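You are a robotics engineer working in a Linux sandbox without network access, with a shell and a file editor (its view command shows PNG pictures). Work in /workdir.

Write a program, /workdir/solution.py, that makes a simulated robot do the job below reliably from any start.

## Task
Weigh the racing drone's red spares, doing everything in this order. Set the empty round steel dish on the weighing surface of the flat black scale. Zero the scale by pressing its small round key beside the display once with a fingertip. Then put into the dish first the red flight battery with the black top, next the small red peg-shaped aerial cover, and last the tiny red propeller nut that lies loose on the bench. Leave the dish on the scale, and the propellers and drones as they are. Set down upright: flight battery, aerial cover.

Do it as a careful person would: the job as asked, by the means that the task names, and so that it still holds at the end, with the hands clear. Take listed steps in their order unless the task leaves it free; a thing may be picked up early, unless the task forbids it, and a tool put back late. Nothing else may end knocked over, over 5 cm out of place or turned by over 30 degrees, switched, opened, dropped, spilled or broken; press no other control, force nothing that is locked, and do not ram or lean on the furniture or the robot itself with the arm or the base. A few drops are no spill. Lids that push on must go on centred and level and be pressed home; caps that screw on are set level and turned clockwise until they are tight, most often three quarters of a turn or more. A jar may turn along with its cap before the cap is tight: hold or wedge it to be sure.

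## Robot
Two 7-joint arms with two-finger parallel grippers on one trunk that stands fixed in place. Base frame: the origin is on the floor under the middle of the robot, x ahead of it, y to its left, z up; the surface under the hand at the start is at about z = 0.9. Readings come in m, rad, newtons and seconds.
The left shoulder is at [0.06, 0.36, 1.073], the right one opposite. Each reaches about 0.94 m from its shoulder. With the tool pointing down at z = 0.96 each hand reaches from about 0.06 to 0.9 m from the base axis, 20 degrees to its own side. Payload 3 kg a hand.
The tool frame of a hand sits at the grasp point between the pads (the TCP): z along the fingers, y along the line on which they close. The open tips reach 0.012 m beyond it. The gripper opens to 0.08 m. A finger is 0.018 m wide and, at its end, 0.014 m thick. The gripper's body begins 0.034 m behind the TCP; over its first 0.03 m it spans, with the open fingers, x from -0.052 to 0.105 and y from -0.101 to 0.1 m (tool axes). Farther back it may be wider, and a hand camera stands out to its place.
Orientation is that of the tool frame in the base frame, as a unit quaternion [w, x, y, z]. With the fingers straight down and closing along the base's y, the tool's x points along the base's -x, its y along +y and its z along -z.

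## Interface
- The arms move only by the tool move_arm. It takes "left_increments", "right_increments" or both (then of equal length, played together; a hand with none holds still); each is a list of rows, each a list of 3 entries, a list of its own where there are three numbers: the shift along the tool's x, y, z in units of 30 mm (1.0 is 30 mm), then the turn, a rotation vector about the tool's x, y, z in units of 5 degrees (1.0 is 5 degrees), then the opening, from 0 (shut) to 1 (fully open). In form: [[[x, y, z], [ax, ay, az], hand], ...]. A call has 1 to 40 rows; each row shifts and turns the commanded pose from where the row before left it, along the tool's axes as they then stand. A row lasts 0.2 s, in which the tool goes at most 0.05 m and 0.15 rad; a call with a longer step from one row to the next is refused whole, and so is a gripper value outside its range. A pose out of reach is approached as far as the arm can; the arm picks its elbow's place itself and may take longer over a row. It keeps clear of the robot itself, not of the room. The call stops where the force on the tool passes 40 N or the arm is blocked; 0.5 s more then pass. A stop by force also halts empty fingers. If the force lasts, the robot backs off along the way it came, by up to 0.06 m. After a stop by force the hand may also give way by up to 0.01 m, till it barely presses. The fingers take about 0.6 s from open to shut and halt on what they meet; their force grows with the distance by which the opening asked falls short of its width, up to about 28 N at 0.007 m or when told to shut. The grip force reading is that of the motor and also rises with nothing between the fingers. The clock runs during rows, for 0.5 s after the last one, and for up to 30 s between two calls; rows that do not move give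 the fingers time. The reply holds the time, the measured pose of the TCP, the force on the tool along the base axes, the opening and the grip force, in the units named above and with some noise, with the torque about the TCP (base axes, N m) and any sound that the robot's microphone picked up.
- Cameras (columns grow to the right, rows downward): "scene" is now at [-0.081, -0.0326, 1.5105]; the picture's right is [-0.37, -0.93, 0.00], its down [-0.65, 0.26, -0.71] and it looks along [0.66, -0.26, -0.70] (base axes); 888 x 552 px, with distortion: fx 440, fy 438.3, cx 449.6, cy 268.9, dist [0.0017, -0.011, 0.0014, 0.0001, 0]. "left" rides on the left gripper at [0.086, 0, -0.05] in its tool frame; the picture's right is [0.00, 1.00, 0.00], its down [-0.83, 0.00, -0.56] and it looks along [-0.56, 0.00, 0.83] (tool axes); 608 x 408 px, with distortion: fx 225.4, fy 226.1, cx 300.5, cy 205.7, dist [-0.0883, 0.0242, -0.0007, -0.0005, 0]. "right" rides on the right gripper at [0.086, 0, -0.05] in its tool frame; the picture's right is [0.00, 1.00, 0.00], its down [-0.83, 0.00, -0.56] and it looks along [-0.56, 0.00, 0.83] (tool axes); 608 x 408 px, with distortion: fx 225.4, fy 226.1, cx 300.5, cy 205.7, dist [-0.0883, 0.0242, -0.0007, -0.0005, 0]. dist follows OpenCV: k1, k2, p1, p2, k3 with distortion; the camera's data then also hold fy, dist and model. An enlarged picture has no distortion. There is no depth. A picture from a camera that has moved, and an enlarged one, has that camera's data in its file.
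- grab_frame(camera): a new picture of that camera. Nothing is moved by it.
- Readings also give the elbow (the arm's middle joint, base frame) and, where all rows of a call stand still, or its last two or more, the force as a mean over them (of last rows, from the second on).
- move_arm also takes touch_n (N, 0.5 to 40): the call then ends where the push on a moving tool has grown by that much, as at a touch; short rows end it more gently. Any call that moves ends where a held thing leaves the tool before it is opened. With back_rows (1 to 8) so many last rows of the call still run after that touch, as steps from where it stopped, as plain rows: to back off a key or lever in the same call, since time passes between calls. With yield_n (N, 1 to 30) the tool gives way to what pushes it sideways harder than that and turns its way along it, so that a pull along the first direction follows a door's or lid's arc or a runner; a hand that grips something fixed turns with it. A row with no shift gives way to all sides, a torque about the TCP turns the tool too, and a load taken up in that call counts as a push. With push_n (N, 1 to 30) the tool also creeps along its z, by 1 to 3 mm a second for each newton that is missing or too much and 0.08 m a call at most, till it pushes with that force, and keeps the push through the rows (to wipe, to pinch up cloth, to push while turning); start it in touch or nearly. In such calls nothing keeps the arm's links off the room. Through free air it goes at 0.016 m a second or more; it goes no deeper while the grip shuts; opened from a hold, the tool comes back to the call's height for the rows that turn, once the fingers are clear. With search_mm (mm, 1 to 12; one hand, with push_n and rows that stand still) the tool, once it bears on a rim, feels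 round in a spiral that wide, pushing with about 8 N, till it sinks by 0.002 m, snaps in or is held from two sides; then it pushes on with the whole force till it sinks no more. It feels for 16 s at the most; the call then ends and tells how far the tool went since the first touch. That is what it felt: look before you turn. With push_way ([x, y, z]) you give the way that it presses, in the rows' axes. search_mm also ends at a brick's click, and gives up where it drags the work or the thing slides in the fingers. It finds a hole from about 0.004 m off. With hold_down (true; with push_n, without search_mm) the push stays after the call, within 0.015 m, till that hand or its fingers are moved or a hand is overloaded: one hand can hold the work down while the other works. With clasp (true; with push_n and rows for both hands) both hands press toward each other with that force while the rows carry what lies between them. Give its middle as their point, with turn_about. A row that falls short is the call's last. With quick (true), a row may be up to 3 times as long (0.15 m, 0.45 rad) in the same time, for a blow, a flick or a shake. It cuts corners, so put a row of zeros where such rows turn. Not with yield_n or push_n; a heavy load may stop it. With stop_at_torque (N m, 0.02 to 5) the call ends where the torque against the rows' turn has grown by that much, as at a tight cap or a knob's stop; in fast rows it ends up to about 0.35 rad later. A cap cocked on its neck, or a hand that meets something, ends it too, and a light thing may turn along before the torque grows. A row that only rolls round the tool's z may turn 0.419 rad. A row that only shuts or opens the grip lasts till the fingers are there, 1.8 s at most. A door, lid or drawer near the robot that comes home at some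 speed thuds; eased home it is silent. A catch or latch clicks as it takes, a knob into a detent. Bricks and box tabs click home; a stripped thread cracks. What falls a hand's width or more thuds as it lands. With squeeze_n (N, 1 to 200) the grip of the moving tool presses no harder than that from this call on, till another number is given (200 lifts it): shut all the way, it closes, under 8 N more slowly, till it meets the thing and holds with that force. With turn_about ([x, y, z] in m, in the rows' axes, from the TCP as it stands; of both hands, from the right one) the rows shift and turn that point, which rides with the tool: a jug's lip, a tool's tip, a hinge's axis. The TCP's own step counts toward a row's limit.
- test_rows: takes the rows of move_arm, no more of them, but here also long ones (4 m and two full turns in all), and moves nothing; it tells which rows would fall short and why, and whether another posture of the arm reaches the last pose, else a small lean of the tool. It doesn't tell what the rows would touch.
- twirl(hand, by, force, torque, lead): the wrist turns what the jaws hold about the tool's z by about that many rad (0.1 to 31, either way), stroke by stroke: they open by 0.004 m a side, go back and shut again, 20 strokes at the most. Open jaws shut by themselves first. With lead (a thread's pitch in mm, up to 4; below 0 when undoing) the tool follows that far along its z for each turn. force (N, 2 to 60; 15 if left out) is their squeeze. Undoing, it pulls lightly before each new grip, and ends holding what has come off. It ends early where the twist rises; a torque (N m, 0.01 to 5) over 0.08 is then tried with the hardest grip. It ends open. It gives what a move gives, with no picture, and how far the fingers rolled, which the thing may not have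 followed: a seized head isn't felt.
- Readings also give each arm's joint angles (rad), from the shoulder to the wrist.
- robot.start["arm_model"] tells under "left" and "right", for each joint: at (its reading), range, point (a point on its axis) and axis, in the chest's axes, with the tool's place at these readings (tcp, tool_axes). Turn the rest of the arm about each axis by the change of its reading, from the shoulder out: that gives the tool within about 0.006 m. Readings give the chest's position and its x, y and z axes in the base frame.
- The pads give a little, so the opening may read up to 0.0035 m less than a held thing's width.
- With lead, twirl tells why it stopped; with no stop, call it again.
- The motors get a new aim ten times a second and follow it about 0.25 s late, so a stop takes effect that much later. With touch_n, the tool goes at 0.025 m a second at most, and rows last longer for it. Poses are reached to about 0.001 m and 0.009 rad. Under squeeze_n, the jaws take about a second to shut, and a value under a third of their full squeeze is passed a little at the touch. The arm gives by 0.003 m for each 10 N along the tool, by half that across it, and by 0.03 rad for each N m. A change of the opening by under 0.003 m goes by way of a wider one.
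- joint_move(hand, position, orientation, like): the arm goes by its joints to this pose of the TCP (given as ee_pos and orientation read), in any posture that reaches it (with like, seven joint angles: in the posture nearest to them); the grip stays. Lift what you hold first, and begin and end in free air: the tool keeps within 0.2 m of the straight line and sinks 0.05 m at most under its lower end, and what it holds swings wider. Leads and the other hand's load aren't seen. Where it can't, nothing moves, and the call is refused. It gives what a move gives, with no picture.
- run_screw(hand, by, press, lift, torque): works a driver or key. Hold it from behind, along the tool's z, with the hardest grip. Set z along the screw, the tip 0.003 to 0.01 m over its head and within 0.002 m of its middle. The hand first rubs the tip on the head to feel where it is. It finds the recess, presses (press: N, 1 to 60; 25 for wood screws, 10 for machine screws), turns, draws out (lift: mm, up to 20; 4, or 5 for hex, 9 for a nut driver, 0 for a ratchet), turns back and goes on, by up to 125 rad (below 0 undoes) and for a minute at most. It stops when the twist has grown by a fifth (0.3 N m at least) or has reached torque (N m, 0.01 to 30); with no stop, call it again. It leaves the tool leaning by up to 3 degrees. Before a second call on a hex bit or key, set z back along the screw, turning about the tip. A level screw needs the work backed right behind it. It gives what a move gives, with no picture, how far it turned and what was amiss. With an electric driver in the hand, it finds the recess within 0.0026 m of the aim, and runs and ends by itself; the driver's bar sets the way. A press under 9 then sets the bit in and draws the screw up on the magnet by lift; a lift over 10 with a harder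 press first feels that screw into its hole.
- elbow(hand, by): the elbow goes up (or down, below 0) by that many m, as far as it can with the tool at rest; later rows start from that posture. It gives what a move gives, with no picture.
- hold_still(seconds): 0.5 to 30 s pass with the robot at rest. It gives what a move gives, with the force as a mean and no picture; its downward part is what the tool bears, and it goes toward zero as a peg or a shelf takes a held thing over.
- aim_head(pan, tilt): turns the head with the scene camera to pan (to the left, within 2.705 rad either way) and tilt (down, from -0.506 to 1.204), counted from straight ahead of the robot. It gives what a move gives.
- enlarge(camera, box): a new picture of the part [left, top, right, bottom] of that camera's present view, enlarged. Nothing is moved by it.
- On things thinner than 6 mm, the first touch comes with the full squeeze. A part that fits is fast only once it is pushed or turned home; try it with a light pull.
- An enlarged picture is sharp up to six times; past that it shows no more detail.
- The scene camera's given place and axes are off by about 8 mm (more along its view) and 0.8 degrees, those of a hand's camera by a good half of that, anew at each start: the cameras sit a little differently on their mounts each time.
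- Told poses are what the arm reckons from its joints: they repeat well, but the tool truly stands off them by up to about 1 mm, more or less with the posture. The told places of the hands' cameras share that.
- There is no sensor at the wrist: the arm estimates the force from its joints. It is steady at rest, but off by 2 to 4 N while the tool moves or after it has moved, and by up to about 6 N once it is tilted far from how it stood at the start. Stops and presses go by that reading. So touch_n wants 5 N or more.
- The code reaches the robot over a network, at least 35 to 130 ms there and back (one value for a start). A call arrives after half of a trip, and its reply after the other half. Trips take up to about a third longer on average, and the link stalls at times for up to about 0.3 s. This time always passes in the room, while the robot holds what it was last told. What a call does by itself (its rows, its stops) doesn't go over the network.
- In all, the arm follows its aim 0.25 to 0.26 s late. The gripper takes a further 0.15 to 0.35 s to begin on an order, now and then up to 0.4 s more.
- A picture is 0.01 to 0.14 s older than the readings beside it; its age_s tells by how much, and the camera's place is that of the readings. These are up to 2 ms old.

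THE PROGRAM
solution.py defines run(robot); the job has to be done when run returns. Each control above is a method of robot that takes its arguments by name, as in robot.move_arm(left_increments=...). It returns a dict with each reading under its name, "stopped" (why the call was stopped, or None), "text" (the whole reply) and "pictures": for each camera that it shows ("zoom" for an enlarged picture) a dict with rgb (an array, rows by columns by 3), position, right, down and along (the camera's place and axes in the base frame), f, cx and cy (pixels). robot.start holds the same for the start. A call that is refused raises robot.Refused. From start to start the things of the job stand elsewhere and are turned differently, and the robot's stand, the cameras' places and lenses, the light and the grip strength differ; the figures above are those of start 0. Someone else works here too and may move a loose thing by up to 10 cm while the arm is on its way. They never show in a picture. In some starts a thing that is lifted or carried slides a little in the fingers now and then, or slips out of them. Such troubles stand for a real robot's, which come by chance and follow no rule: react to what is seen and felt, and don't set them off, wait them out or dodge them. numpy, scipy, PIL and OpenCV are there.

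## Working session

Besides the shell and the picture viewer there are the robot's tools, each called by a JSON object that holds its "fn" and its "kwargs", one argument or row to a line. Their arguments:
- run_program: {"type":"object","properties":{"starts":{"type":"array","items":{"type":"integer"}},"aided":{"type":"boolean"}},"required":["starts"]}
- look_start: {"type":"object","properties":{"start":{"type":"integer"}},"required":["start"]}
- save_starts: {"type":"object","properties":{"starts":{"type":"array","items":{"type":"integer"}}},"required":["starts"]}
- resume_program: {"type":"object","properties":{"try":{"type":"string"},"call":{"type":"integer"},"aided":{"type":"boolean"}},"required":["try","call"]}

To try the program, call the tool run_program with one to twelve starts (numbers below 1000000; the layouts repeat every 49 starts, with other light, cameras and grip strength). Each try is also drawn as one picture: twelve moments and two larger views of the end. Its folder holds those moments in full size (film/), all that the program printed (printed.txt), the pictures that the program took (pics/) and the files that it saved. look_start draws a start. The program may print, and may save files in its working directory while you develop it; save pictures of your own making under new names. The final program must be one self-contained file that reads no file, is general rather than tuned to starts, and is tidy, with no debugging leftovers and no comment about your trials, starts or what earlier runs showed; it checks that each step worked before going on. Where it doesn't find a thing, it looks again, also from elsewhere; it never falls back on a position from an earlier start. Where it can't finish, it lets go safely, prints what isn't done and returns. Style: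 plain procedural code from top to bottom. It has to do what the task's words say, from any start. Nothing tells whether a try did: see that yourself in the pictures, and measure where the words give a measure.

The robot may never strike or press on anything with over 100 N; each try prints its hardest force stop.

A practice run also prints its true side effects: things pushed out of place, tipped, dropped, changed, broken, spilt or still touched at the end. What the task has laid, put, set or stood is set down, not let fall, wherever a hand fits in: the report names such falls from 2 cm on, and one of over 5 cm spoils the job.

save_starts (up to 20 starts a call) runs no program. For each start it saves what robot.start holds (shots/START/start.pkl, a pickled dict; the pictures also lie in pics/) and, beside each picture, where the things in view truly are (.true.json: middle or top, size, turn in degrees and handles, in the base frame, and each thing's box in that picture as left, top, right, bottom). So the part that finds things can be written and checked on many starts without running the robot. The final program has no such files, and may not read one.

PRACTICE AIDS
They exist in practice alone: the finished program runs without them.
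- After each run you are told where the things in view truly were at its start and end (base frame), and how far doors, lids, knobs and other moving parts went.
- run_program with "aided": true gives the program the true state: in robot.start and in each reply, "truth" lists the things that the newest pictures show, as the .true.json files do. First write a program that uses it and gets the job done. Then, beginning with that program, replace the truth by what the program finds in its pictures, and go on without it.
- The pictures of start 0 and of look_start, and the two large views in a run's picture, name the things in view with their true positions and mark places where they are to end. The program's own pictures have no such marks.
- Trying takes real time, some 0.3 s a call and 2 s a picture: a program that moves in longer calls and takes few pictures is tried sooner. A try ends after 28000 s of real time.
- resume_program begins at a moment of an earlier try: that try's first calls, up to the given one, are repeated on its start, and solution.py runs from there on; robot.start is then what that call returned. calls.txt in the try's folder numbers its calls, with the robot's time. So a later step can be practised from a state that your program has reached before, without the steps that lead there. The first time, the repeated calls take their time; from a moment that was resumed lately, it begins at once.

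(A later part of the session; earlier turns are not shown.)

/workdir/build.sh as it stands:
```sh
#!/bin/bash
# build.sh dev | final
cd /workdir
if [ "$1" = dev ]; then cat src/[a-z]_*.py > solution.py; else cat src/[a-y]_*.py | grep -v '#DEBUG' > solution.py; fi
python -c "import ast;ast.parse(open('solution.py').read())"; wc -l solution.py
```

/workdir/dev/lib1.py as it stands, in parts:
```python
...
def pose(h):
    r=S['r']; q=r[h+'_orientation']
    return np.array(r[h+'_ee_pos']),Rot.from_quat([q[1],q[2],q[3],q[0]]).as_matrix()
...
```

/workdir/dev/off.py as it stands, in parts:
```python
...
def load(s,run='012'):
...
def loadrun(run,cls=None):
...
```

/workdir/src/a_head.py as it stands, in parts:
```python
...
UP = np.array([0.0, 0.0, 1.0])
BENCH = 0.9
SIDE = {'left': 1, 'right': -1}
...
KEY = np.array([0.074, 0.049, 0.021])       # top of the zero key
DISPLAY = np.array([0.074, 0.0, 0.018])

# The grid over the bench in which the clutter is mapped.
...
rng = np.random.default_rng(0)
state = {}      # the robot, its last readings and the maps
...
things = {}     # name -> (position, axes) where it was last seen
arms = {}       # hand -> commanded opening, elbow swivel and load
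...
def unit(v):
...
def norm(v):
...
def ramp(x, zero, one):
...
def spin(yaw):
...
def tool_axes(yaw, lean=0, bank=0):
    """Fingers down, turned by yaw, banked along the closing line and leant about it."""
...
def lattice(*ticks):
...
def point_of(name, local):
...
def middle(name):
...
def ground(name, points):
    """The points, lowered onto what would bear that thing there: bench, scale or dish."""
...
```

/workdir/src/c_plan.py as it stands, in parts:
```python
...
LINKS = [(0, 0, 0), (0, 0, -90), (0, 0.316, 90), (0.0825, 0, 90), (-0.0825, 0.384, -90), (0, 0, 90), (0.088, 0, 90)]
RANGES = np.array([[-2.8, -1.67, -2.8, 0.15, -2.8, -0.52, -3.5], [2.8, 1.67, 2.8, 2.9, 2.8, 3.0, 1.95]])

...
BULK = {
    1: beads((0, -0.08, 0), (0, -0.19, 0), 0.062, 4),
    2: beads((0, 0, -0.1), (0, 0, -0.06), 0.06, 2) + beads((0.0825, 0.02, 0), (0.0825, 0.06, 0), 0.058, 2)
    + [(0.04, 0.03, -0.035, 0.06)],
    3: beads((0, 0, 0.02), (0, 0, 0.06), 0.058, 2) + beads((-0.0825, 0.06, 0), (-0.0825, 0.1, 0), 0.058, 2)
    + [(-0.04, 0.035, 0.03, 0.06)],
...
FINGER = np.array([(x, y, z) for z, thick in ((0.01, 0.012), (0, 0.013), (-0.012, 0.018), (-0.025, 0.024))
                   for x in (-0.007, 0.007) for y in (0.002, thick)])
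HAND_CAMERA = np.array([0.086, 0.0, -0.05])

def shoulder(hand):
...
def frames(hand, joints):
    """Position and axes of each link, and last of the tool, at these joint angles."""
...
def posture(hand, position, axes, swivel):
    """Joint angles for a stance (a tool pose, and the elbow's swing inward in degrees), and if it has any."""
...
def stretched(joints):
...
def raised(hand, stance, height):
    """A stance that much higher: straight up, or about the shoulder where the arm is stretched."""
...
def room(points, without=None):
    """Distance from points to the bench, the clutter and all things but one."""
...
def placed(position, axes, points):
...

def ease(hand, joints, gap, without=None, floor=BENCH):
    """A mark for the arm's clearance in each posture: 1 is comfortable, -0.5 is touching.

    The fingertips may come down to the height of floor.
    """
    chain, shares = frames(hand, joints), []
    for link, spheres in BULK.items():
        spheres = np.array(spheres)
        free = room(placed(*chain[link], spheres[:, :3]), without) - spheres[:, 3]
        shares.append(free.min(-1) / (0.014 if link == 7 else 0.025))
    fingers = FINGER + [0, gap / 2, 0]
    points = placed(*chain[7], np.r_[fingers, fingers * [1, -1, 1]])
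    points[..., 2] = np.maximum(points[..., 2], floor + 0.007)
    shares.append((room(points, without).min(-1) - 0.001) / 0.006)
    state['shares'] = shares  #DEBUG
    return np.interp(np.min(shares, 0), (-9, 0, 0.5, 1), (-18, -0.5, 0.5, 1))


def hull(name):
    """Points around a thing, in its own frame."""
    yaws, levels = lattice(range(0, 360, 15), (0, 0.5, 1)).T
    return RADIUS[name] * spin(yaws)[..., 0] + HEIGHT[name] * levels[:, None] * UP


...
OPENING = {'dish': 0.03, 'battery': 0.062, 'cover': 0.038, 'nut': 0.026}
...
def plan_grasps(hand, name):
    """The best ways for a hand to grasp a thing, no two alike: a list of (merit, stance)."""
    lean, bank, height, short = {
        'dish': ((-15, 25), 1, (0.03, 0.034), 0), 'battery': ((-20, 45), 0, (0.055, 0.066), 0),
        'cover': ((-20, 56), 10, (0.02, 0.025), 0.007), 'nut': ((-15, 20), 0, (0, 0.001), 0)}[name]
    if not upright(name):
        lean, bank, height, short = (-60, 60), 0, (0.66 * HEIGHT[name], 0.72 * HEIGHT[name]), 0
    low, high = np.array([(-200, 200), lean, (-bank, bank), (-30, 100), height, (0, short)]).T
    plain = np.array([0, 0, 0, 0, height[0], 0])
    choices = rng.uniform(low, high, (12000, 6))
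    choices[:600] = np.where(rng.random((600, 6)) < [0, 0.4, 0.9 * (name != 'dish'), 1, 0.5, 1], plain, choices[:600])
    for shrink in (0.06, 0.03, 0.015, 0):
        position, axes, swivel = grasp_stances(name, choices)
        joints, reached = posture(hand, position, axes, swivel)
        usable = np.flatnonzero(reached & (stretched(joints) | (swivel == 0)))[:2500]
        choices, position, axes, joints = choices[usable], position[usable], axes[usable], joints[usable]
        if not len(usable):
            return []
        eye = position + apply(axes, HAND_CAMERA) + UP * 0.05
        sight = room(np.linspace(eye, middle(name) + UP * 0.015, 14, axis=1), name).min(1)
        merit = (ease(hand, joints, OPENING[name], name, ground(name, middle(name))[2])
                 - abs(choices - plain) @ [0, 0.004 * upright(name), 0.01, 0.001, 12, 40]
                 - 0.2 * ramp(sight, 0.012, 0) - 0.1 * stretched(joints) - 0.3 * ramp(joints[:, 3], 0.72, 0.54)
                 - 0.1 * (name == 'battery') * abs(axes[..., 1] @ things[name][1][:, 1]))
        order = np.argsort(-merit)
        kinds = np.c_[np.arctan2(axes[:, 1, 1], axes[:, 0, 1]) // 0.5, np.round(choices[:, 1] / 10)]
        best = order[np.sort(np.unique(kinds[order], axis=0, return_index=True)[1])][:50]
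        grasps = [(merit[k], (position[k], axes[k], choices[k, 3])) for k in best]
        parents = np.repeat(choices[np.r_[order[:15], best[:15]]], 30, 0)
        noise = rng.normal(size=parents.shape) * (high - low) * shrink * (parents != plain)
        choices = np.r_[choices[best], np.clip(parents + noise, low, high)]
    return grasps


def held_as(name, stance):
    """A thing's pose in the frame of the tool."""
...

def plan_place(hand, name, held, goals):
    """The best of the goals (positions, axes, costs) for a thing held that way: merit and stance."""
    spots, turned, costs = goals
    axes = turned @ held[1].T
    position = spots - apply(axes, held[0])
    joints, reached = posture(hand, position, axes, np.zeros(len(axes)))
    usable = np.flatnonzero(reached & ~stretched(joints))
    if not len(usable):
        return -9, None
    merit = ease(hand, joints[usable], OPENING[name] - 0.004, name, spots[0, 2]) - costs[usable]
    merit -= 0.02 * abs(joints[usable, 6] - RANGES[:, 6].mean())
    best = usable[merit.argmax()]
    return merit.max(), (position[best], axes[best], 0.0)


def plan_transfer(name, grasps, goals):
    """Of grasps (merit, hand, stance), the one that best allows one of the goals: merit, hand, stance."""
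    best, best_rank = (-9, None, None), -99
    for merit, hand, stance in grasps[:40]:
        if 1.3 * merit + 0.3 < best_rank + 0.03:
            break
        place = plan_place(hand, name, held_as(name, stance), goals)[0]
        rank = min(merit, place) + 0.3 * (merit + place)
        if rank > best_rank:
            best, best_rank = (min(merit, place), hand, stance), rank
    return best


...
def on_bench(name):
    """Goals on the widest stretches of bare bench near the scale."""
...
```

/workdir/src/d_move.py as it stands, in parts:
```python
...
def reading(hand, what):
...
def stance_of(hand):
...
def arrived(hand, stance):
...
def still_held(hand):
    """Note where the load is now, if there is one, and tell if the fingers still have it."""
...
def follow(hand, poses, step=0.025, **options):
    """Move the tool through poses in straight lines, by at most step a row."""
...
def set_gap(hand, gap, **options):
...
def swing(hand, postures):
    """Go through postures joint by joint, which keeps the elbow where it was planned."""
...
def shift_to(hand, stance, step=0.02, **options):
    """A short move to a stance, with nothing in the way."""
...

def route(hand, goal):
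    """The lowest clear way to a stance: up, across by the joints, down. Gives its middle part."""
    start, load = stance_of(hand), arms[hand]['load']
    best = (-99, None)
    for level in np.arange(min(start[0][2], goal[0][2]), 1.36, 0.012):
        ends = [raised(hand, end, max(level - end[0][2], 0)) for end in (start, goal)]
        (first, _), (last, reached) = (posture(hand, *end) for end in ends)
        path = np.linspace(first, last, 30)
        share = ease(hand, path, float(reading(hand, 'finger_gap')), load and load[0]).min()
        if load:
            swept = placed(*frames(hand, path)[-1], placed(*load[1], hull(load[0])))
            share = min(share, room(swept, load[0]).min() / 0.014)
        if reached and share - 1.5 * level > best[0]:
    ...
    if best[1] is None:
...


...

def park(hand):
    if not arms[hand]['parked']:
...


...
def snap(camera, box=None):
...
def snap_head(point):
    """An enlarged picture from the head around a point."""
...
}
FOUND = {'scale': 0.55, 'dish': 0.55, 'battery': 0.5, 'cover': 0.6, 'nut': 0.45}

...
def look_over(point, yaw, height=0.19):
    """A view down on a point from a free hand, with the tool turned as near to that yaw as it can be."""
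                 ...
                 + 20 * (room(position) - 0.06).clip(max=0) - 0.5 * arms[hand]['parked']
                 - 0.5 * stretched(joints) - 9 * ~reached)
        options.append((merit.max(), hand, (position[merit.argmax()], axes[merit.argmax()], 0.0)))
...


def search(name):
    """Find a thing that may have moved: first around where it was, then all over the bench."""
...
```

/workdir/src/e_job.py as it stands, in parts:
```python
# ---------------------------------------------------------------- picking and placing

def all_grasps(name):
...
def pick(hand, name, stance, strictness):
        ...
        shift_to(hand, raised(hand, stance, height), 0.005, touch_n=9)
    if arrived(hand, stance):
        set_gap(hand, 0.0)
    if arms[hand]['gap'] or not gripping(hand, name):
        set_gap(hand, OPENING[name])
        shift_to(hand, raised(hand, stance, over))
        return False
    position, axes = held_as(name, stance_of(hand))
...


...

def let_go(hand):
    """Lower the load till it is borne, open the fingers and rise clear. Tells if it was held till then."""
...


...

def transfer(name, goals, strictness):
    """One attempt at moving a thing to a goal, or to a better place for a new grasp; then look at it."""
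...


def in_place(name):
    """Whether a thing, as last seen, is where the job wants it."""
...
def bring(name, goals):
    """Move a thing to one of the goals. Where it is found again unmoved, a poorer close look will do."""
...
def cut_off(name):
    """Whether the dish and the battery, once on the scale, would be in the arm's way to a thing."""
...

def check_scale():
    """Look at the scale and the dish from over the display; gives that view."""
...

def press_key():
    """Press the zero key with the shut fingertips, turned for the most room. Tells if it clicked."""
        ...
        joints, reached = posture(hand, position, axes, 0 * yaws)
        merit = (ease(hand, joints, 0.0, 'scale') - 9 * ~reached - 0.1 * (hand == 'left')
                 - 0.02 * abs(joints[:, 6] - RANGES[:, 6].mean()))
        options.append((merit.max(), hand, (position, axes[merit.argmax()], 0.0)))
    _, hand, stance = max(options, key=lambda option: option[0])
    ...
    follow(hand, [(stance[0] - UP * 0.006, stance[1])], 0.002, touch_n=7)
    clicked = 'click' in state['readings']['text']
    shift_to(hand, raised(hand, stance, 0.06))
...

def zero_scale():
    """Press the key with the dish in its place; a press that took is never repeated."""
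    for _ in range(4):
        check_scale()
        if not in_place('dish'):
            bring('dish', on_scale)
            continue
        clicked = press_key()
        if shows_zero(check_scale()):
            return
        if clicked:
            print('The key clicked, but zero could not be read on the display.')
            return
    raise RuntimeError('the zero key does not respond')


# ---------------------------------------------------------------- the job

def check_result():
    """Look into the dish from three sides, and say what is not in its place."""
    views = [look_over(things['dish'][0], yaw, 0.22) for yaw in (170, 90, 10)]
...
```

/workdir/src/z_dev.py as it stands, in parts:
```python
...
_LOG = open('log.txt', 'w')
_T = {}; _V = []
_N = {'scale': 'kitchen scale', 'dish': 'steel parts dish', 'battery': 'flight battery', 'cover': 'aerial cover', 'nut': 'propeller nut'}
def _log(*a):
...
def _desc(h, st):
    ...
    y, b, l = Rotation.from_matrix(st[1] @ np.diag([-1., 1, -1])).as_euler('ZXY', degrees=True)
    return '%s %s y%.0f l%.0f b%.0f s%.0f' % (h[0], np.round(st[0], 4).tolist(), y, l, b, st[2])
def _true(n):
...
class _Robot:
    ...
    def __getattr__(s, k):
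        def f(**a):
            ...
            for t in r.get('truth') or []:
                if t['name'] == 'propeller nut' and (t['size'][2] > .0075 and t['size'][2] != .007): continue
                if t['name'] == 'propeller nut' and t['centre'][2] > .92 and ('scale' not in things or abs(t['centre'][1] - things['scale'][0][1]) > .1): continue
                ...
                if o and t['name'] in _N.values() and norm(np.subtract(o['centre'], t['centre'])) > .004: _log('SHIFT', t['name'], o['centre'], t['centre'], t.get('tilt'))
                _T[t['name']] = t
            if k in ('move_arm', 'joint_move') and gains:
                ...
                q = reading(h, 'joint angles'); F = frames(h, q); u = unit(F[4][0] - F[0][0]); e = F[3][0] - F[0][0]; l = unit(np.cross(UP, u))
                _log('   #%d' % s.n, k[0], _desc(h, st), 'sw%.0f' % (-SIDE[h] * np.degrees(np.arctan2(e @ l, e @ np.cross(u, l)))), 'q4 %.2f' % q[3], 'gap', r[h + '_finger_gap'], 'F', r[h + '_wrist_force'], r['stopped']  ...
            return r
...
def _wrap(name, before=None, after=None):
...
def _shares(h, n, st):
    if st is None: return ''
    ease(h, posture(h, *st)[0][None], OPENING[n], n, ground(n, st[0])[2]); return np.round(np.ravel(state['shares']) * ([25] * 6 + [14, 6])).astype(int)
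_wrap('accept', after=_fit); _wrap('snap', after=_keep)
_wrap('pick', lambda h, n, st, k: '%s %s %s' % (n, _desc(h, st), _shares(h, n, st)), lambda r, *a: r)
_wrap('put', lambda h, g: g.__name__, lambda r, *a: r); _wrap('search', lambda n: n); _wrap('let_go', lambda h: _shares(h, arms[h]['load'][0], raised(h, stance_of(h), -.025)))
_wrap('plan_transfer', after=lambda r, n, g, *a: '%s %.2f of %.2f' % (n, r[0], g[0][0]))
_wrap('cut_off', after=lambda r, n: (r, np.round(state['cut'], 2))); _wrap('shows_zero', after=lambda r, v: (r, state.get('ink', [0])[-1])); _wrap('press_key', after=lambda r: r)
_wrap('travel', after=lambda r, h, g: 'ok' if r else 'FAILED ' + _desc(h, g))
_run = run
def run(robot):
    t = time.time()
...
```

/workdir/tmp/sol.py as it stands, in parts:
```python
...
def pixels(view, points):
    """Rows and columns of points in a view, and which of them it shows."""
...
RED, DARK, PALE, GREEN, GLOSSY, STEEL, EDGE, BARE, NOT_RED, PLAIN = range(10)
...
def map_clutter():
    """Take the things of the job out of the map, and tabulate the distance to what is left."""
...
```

```bash
cd /workdir && cat > dev/rep.py <<'E'
def edit(p,*pairs):
    s=open('src/'+p).read()
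    for a,b in zip(pairs[::2],pairs[1::2]):
        if isinstance(a,tuple):
            i=s.index(a[0]);j=s.index(a[1],i+1) if a[1] else len(s);s=s[:i]+b+s[j:]
        else:
            assert s.count(a)==1,(s.count(a),a);s=s.replace(a,b)
    open('src/'+p,'w').write(s)
E
cat > tmp/e.py <<'E'
import sys;sys.path.insert(0,'dev')
from rep import edit
edit('c_plan.py',"-0.52, -3.5], [2.8, 1.67, 2.8, 2.9, 2.8, 3.0, 1.95]","-0.52, -3.6], [2.8, 1.67, 2.8, 2.9, 2.8, 3.0, 2.03]",
('def ease(','def hull('),'''def clearances(hand, joints, gap, without, floor):
    """The room around each part of the arm, last the fingers, whose tips may come down to the floor."""
    chain, parts = frames(hand, joints), []
    for link, spheres in BULK.items():
        spheres = np.array(spheres)
        parts.append((room(placed(*chain[link], spheres[:, :3]), without) - spheres[:, 3]).min(-1))
    fingers = FINGER + [0, gap / 2, 0]
    points = placed(*chain[7], np.r_[fingers, fingers * [1, -1, 1]])
    points[..., 2] = np.maximum(points[..., 2], floor + 0.007)
    return np.stack(parts + [room(points, without).min(-1) - 0.001], -1)


def ease(hand, joints, gap, without=None, floor=BENCH, wanted=COMFORT):
    """A mark for the arm's clearance in each posture: 1 is as wanted, -0.5 is touching."""
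    shares = clearances(hand, joints, gap, without, floor) / wanted
    return np.interp(shares.min(-1), (-9, 0, 0.5, 1), (-18, -0.5, 0.5, 1))


def strain(joints):
    """A cost for postures with the wrist rolled nearly to its stop, or the elbow nearly straight."""
    return 0.2 * ramp(abs(joints[..., 6] - RANGES[:, 6].mean()), 2.3, 2.8) + 0.3 * ramp(joints[..., 3], 0.72, 0.54)


''',
"HAND_CAMERA = np","COMFORT = np.array([0.025] * 6 + [0.014, 0.006])    # room wanted by the links, the hand and the fingers\nHAND_CAMERA = np",
"'cover': ((-20, 56), 10, (0.02, 0.025), 0.007), 'nut': ((-15, 20), 0, (0, 0.001), 0)","'cover': ((-20, 56), 12, (0.02, 0.026), 0.008), 'nut': ((-5, 8), 0, (0, 0), 0)",
"for shrink in (0.06, 0.03, 0.015, 0):","for shrink in (0.06, 0.05, 0.04, 0.03, 0.02, 0.015, 0.01, 0):",
"- 0.3 * ramp(joints[:, 3], 0.72, 0.54)\n","- strain(joints)\n",
"""        noise = rng.normal(size=parents.shape) * (high - low) * shrink * (parents != plain)
""","""        noise = rng.normal(size=parents.shape) * (high - low) * shrink * [0.5, 1, 4, 1, 4, 4]
        noise[parents[:, 3] == 0, 3] = 0
""",
('def plan_place','    spots, turned'),'''def plan_place(hand, name, held, grasp, goals):
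    """The best of the goals (positions, axes, costs) for a thing held since that grasp: merit and stance."""
''',
"    merit -= 0.02 * abs(joints[usable, 6] - RANGES[:, 6].mean())\n","    merit -= strain(joints[usable]) + 0.03 * abs(joints[usable, 6] - posture(hand, *grasp)[0][6])\n",
"held_as(name, stance), goals)[0]","held_as(name, stance), stance, goals)[0]")
edit('d_move.py',('def route(','def park('),'''def between(corners, step):
    """Postures along the lines that join these ones, no joint turning by more than step at a time."""
    return np.vstack([np.linspace(start, end, int(abs(end - start).max() / step) + 2)[1:]
                      for start, end in zip(corners, corners[1:])])


def route(hand, goal):
    """The lowest clear way to a stance: up, across by the joints, down. Gives the ends and corners of the middle part.

    A stretched arm may first draw back. Its links need no more room than they have at either end.
    """
    ends, gap = (stance_of(hand), goal), float(reading(hand, 'finger_gap'))
    name, held = arms[hand]['load'] or (None, None)
    wanted, options = COMFORT.copy(), []
    for end in ends:
        wanted[:4] = clearances(hand, posture(hand, *end)[0], gap, name, BENCH)[:4].clip(0.006, wanted[:4])
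    for level in np.arange(min(end[0][2] for end in ends), 1.36, 0.012):
        above = [raised(hand, end, max(level - end[0][2], 0)) for end in ends]
        ways = [[posture(hand, *stance)[0] for stance in above]]
        for (position, axes, swivel), joints in zip(above, ways[0]):
            back, reached = posture(hand, position - 0.1 * unit((position - shoulder(hand)) * [1, 1, 0]), axes, swivel)
            if reached and stretched(joints):
                ways.append([ways[0][0], back, ways[0][1]])
        for corners in ways:
            path = np.vstack([corners[0], between(corners, 0.05)])
            share = ease(hand, path, gap, name, BENCH, wanted).min()
            if name:
                swept = placed(*frames(hand, path)[-1], placed(*held, hull(name)))
                share = min(share, room(swept, name).min() / 0.014)
            options.append((share - 1.5 * level - 0.02 * len(corners), above, corners))
        if max(option[0] for option in options) > 0.96 - 1.5 * level - 0.01:
            break
    return max(options, key=lambda option: option[0])[1:]


def travel(hand, goal):
    """Take a hand, and what it holds, over everything in its way to a stance. Tells if both got there."""
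    loaded = arms[hand]['load'] is not None
    for _ in range(3):
        (above_start, above_goal), corners = route(hand, goal)
        if not stretched(np.array(corners)).any():
            arms[hand]['swivel'] = 0.0
            across = list(zip(*frames(hand, between(corners, 0.3))[-1]))[:-1]
            follow(hand, [above_start[:2], *across, above_goal[:2], goal[:2]], 0.018 if loaded else 0.035)
        elif not (shift_to(hand, above_start) or swing(hand, between(corners, 0.3))):
            shift_to(hand, goal)
        if loaded and not still_held(hand):
            return False
        if arrived(hand, goal):
            return True
    return False


''',
"- 0.5 * stretched(joints) - 9 * ~reached)","- 0.5 * stretched(joints) - 3 * strain(joints) - 9 * ~reached)",
"'scale': 0.55, 'dish': 0.55","'scale': 0.5, 'dish': 0.55")
edit('e_job.py',"""    if arrived(hand, stance):
        set_gap(hand, 0.0)
""","""    if arrived(hand, stance):
        if name == 'nut':   # it is so flat that the fingertips have to feel for what it lies on
            follow(hand, [(stance[0] - UP * 0.006, stance[1])], 0.001, touch_n=5)
            follow(hand, [(stance_of(hand)[0] + UP * 0.0007, stance[1])])
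        set_gap(hand, 0.0, squeeze_n=14 if name == 'nut' else 200)
""",
('def let_go','def transfer'),'''def lower(hand):
    """Lower the load till it touches. Tells if that was low enough for it to be borne."""
    name = arms[hand]['load'][0]
    snap(hand), snap_head(middle(name))  #DEBUG
    for _ in range(4):
        position, axes, _ = stance_of(hand)
        drop = point_of(name, hull(name))[:, 2].min() - ground(name, middle(name))[2]
        touched = follow(hand, [(position - UP * (max(drop, 0) + 0.008), axes)], 0.002, touch_n=6)
        if not still_held(hand):
            break
        if touched and position[2] - stance_of(hand)[0][2] > drop - 0.016:
            return True
    return False


def let_go(hand):
    """Open the fingers, at first only a little, and rise clear of the load."""
    name = arms[hand]['load'][0]
    set_gap(hand, float(reading(hand, 'finger_gap')) + 0.006)
    set_gap(hand, OPENING[name] - 0.004)
    arms[hand]['load'] = None
    position, axes = things[name]
    things[name] = (ground(name, position), spin(np.degrees(np.arctan2(axes[1, 0], axes[0, 0]))))
    shift_to(hand, raised(hand, stance_of(hand), 0.08), 0.01)


def put(hand, goals):
    """Set the load down on the best of the goals, or else on the bench. Tells if it was held to the end."""
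    name, held = arms[hand]['load']
    for places in (goals, on_bench):
        stance = plan_place(hand, name, held, stance_of(hand), places(name))[1]
        borne = stance and travel(hand, raised(hand, stance, 0.025)) and lower(hand)
        if not still_held(hand):
            return False
        if borne:
            break
    let_go(hand)
    return True


''',
('def check_scale','def press_key'),'''def read_display():
    """Look at the display: how long its writing is, or None if it is not where it should be."""
    view = look_over(point_of('scale', DISPLAY), 150)
    step = 0.0005
    across, along = np.arange(-0.018, 0.018, step), np.arange(-0.036, 0.036, step)
    row, column, _ = pixels(view, point_of('scale', DISPLAY + lattice(across, along, [0])))
    green = (view['classes'][row, column, GREEN] > 128).reshape(len(across), -1)
    light = view['colour'][row, column, 1].reshape(green.shape)
    green = ndimage.binary_opening(green).astype(np.uint8)
    state['green'] = green.mean()  #DEBUG
    if green.mean() < 0.15:
        return None
    face = cv2.fillConvexPoly(green.copy(), cv2.convexHull(cv2.findNonZero(green)), 1)
    ink = ndimage.binary_erosion(face, iterations=6) & (light < 0.78 * np.median(light[green > 0]))
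    written = np.flatnonzero(ndimage.binary_opening(ink).sum(0) > 2)
    return np.ptp(written) * step if len(written) else None


''',
"""        merit = (ease(hand, joints, 0.0, 'scale') - 9 * ~reached - 0.1 * (hand == 'left')
                 - 0.02 * abs(joints[:, 6] - RANGES[:, 6].mean()))
""","""        merit = ease(hand, joints, 0.0, 'scale') - strain(joints) - 9 * ~reached - 0.1 * (hand == 'left')
""",
('def zero_scale','# -------'),'''def zero_scale():
    """Press the key with the dish in its place; a press that took is never repeated."""
    for _ in range(4):
        before = read_display()
        if before is None:
            search('scale')
        if not in_place('dish'):
            bring('dish', on_scale)
            continue
        clicked = press_key()
        after = read_display()
        if after and after < ZERO_WRITING:
            return
        if clicked:
            print('The key clicked, but zero could not be read on the display.')
            return
    raise RuntimeError('the zero key does not respond')


''')
edit('a_head.py',"DISPLAY = np.array([0.074, 0.0, 0.018])\n","DISPLAY = np.array([0.074, 0.0, 0.018])     # middle of the display\nZERO_WRITING = 0.036                        # \"0 g\" is shorter than this on it, a weight is longer\n")
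edit('z_dev.py',("                if t['name'] == 'propeller nut' and (t['size']","                _T[t['name']] = t"),'''                if t['name'] == 'propeller nut':
                    if not gains and t['centre'][2] > .92: _S.append(t['centre'])
                    if abs(t['centre'][1]) > .33 or any(norm(np.subtract(c, t['centre'])) < .008 for c in _S): continue
                o = _T.get(t['name']); held = [_N[arms[h]['load'][0]] for h in arms if arms[h]['load']]
                if o and t['name'] in _N.values() and t['name'] not in held and norm(np.subtract(o['centre'], t['centre'])) > .004: _log('SHIFT', t['name'], o['centre'], t['centre'], t.get('tilt'))
''',"_T = {}; _V = []","_T = {}; _V = []; _S = []",
("    ease(h, posture","_wrap('accept'"),"    return np.round(1000 * clearances(h, posture(h, *st)[0], OPENING[n] - .002, n, ground(n, st[0])[2])).astype(int)\n",
"_wrap('let_go',","_wrap('lower',","_wrap('shows_zero', after=lambda r, v: (r, state.get('ink', [0])[-1]))","_wrap('read_display', after=lambda r: '%s %.2f' % (r, state['green']))",
"(r, np.round(state['cut'], 2))","'%s %s' % (r, np.round(state['cut'], 2))")
E
python tmp/e.py && ./build.sh dev; cat > dev/sum.sh <<'E'
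#!/bin/bash
for d in "$@"; do echo "== $d"; grep -E "${P:-False|FAILED|search|pick [a-z]|on_bench|lower|REFUSED|cut_off|SHIFT|left the tool|blocked|limit|Trace|real|thud}" $d/log.txt | sed -E 's/ +/ /g; s/TRUE/T/; s/z\[0\. 0\. 1\.\]//; s/\(the readings.*//; s/; the commanded.*//' | cut -c1-170; done
E
cat > dev/v1.py <<'E'
from off import *
def desc(st):
    y,b,l=Rotation.from_matrix(st[1]@np.diag([-1.,1,-1])).as_euler('ZXY',degrees=True);return '%s y%.0f l%.0f b%.0f s%.0f'%(np.round(st[0],4).tolist(),y,l,b,st[2])
def setat(h,st,gap=.038):
    state['readings']={h+'_ee_pos':st[0],h+'_orientation':np.roll(Rotation.from_matrix(st[1]).as_quat(),1),h+'_finger_gap':gap};arms[h]={'swivel':st[2],'load':None}
for s in (12,3,35):
    V=loadrun('runs/014_start%d'%s,[])
    things.update(V[30][2]);map_clutter();t=time.time()
    print(s,cut_off('cover'),np.round(state['cut'],2),time.time()-t)
    G=all_grasps('cover');m,h,st=plan_transfer('cover',G,on_bench('cover'));q=posture(h,*st)[0]
    print(m,h,desc(st),q,clearances(h,q,.038,'cover',BENCH)*1000)
    setat(h,(np.array([0.42, 0.45 * SIDE[h], 1.33]), tool_axes(-50 * SIDE[h]), 0.0));t=time.time()
    a,c=route(h,raised(h,st,.082));print('in',desc(a[1]),len(c),clearances(h,between(c,.03),.038,None,BENCH).min(0)*1000,time.time()-t)
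    held=held_as('cover',st);pl=plan_place(h,'cover',held,st,on_bench('cover'));print(pl[0],desc(pl[1]))
    setat(h,raised(h,st,.02),.02);arms[h]['load']=('cover',held);t=time.time()
    a,c=route(h,raised(h,pl[1],.025));print('out',desc(a[0]),len(c),clearances(h,between(c,.03),.02,'cover',BENCH).min(0)*1000,frames(h,between(c,.3))[-1][0][:,2].max(),time.time()-t)
E
python dev/v1.py
```

```text
1309 solution.py
12 True [-0.74 -1.19] 0.6292543411254883
-0.7268209564503748 left [0.9188, 0.0229, 0.926] y171 l52 b7 s82 [ 0.782  1.645 -1.404  0.634  1.628  0.499 -3.182] [83.544 11.906 11.316 20.904 20.403 35.38   6.346  9.901]
in [0.9274, 0.0196, 1.1407] y170 l65 b9 s82 2 [ 89.774  13.915  37.337  48.69  119.775 115.975 118.102 134.351] 0.19304680824279785
0.6962758508217455 [0.6911, -0.072, 0.926] y96 l52 b7 s0
out [0.9296, 0.0187, 1.0789] y170 l62 b9 s82 2 [86.768 16.26  24.909 26.394 68.647 53.761 60.406 75.502] 1.0841669971865149 0.27634406089782715
3 False [0.39 0.4 ] 0.8096837997436523
0.3931451579486328 left [0.9263, 0.0713, 0.9257] y-163 l46 b11 s41 [ 0.642  1.362 -0.738  0.718  0.31   0.481 -2.279] [91.088 56.301 27.919 30.905 49.312 35.512 14.141  7.154]
in [0.9353, 0.0682, 1.0082] y-164 l51 b14 s41 2 [100.054  61.767  45.763  41.036  63.915  76.466  66.417  61.637] 0.03363227844238281
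0.8927513191114763 [0.572, -0.128, 0.9257] y62 l46 b11 s0
out [0.937, 0.0677, 1.0423] y-164 l53 b15 s41 2 [104.728  66.729  53.859  81.05  126.774 113.842  42.327  25.612] 1.0417396168792097 0.2886922359466553
35 False [0.05 0.04] 0.6017675399780273
0.04367558706862784 right [0.9217, -0.0284, 0.926] y-154 l47 b4 s1 [ 0.375  1.299 -0.016  0.676  0.065  0.347 -3.298] [132.478  69.634  30.562  48.773  37.805  21.953  12.116   5.194]
in [0.9305, -0.025, 1.0085] y-154 l52 b4 s1 2 [139.228  90.652  59.148  94.514  88.689  83.85   61.829  59.419] 0.029436111450195312
0.8613711877636692 [0.6891, -0.1341, 0.926] y116 l47 b4 s0
out [0.9317, -0.0246, 1.0304] y-155 l53 b5 s1 2 [141.71   99.658  69.961 110.786 105.625 102.948  44.367  33.26 ] 1.030028481274342 0.13836288452148438
```

```bash
cd /workdir && cat > tmp/e.py <<'E'
import sys;sys.path.insert(0,'dev')
from rep import edit
edit('z_dev.py',"_run = run\n","""def _route(r, h, g):
    n = arms[h]['load'] and arms[h]['load'][0]
    return '%s level %.3f corners %d %s' % (n, r[0][0][0][2], len(r[1]), np.round(1000 * clearances(h, between(r[1], .05), float(reading(h, 'finger_gap')), n, BENCH).min(0)).astype(int))
_wrap('route', after=_route)
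_run = run
""")
E
python tmp/e.py && ./build.sh dev
```

```text
1313 solution.py
```

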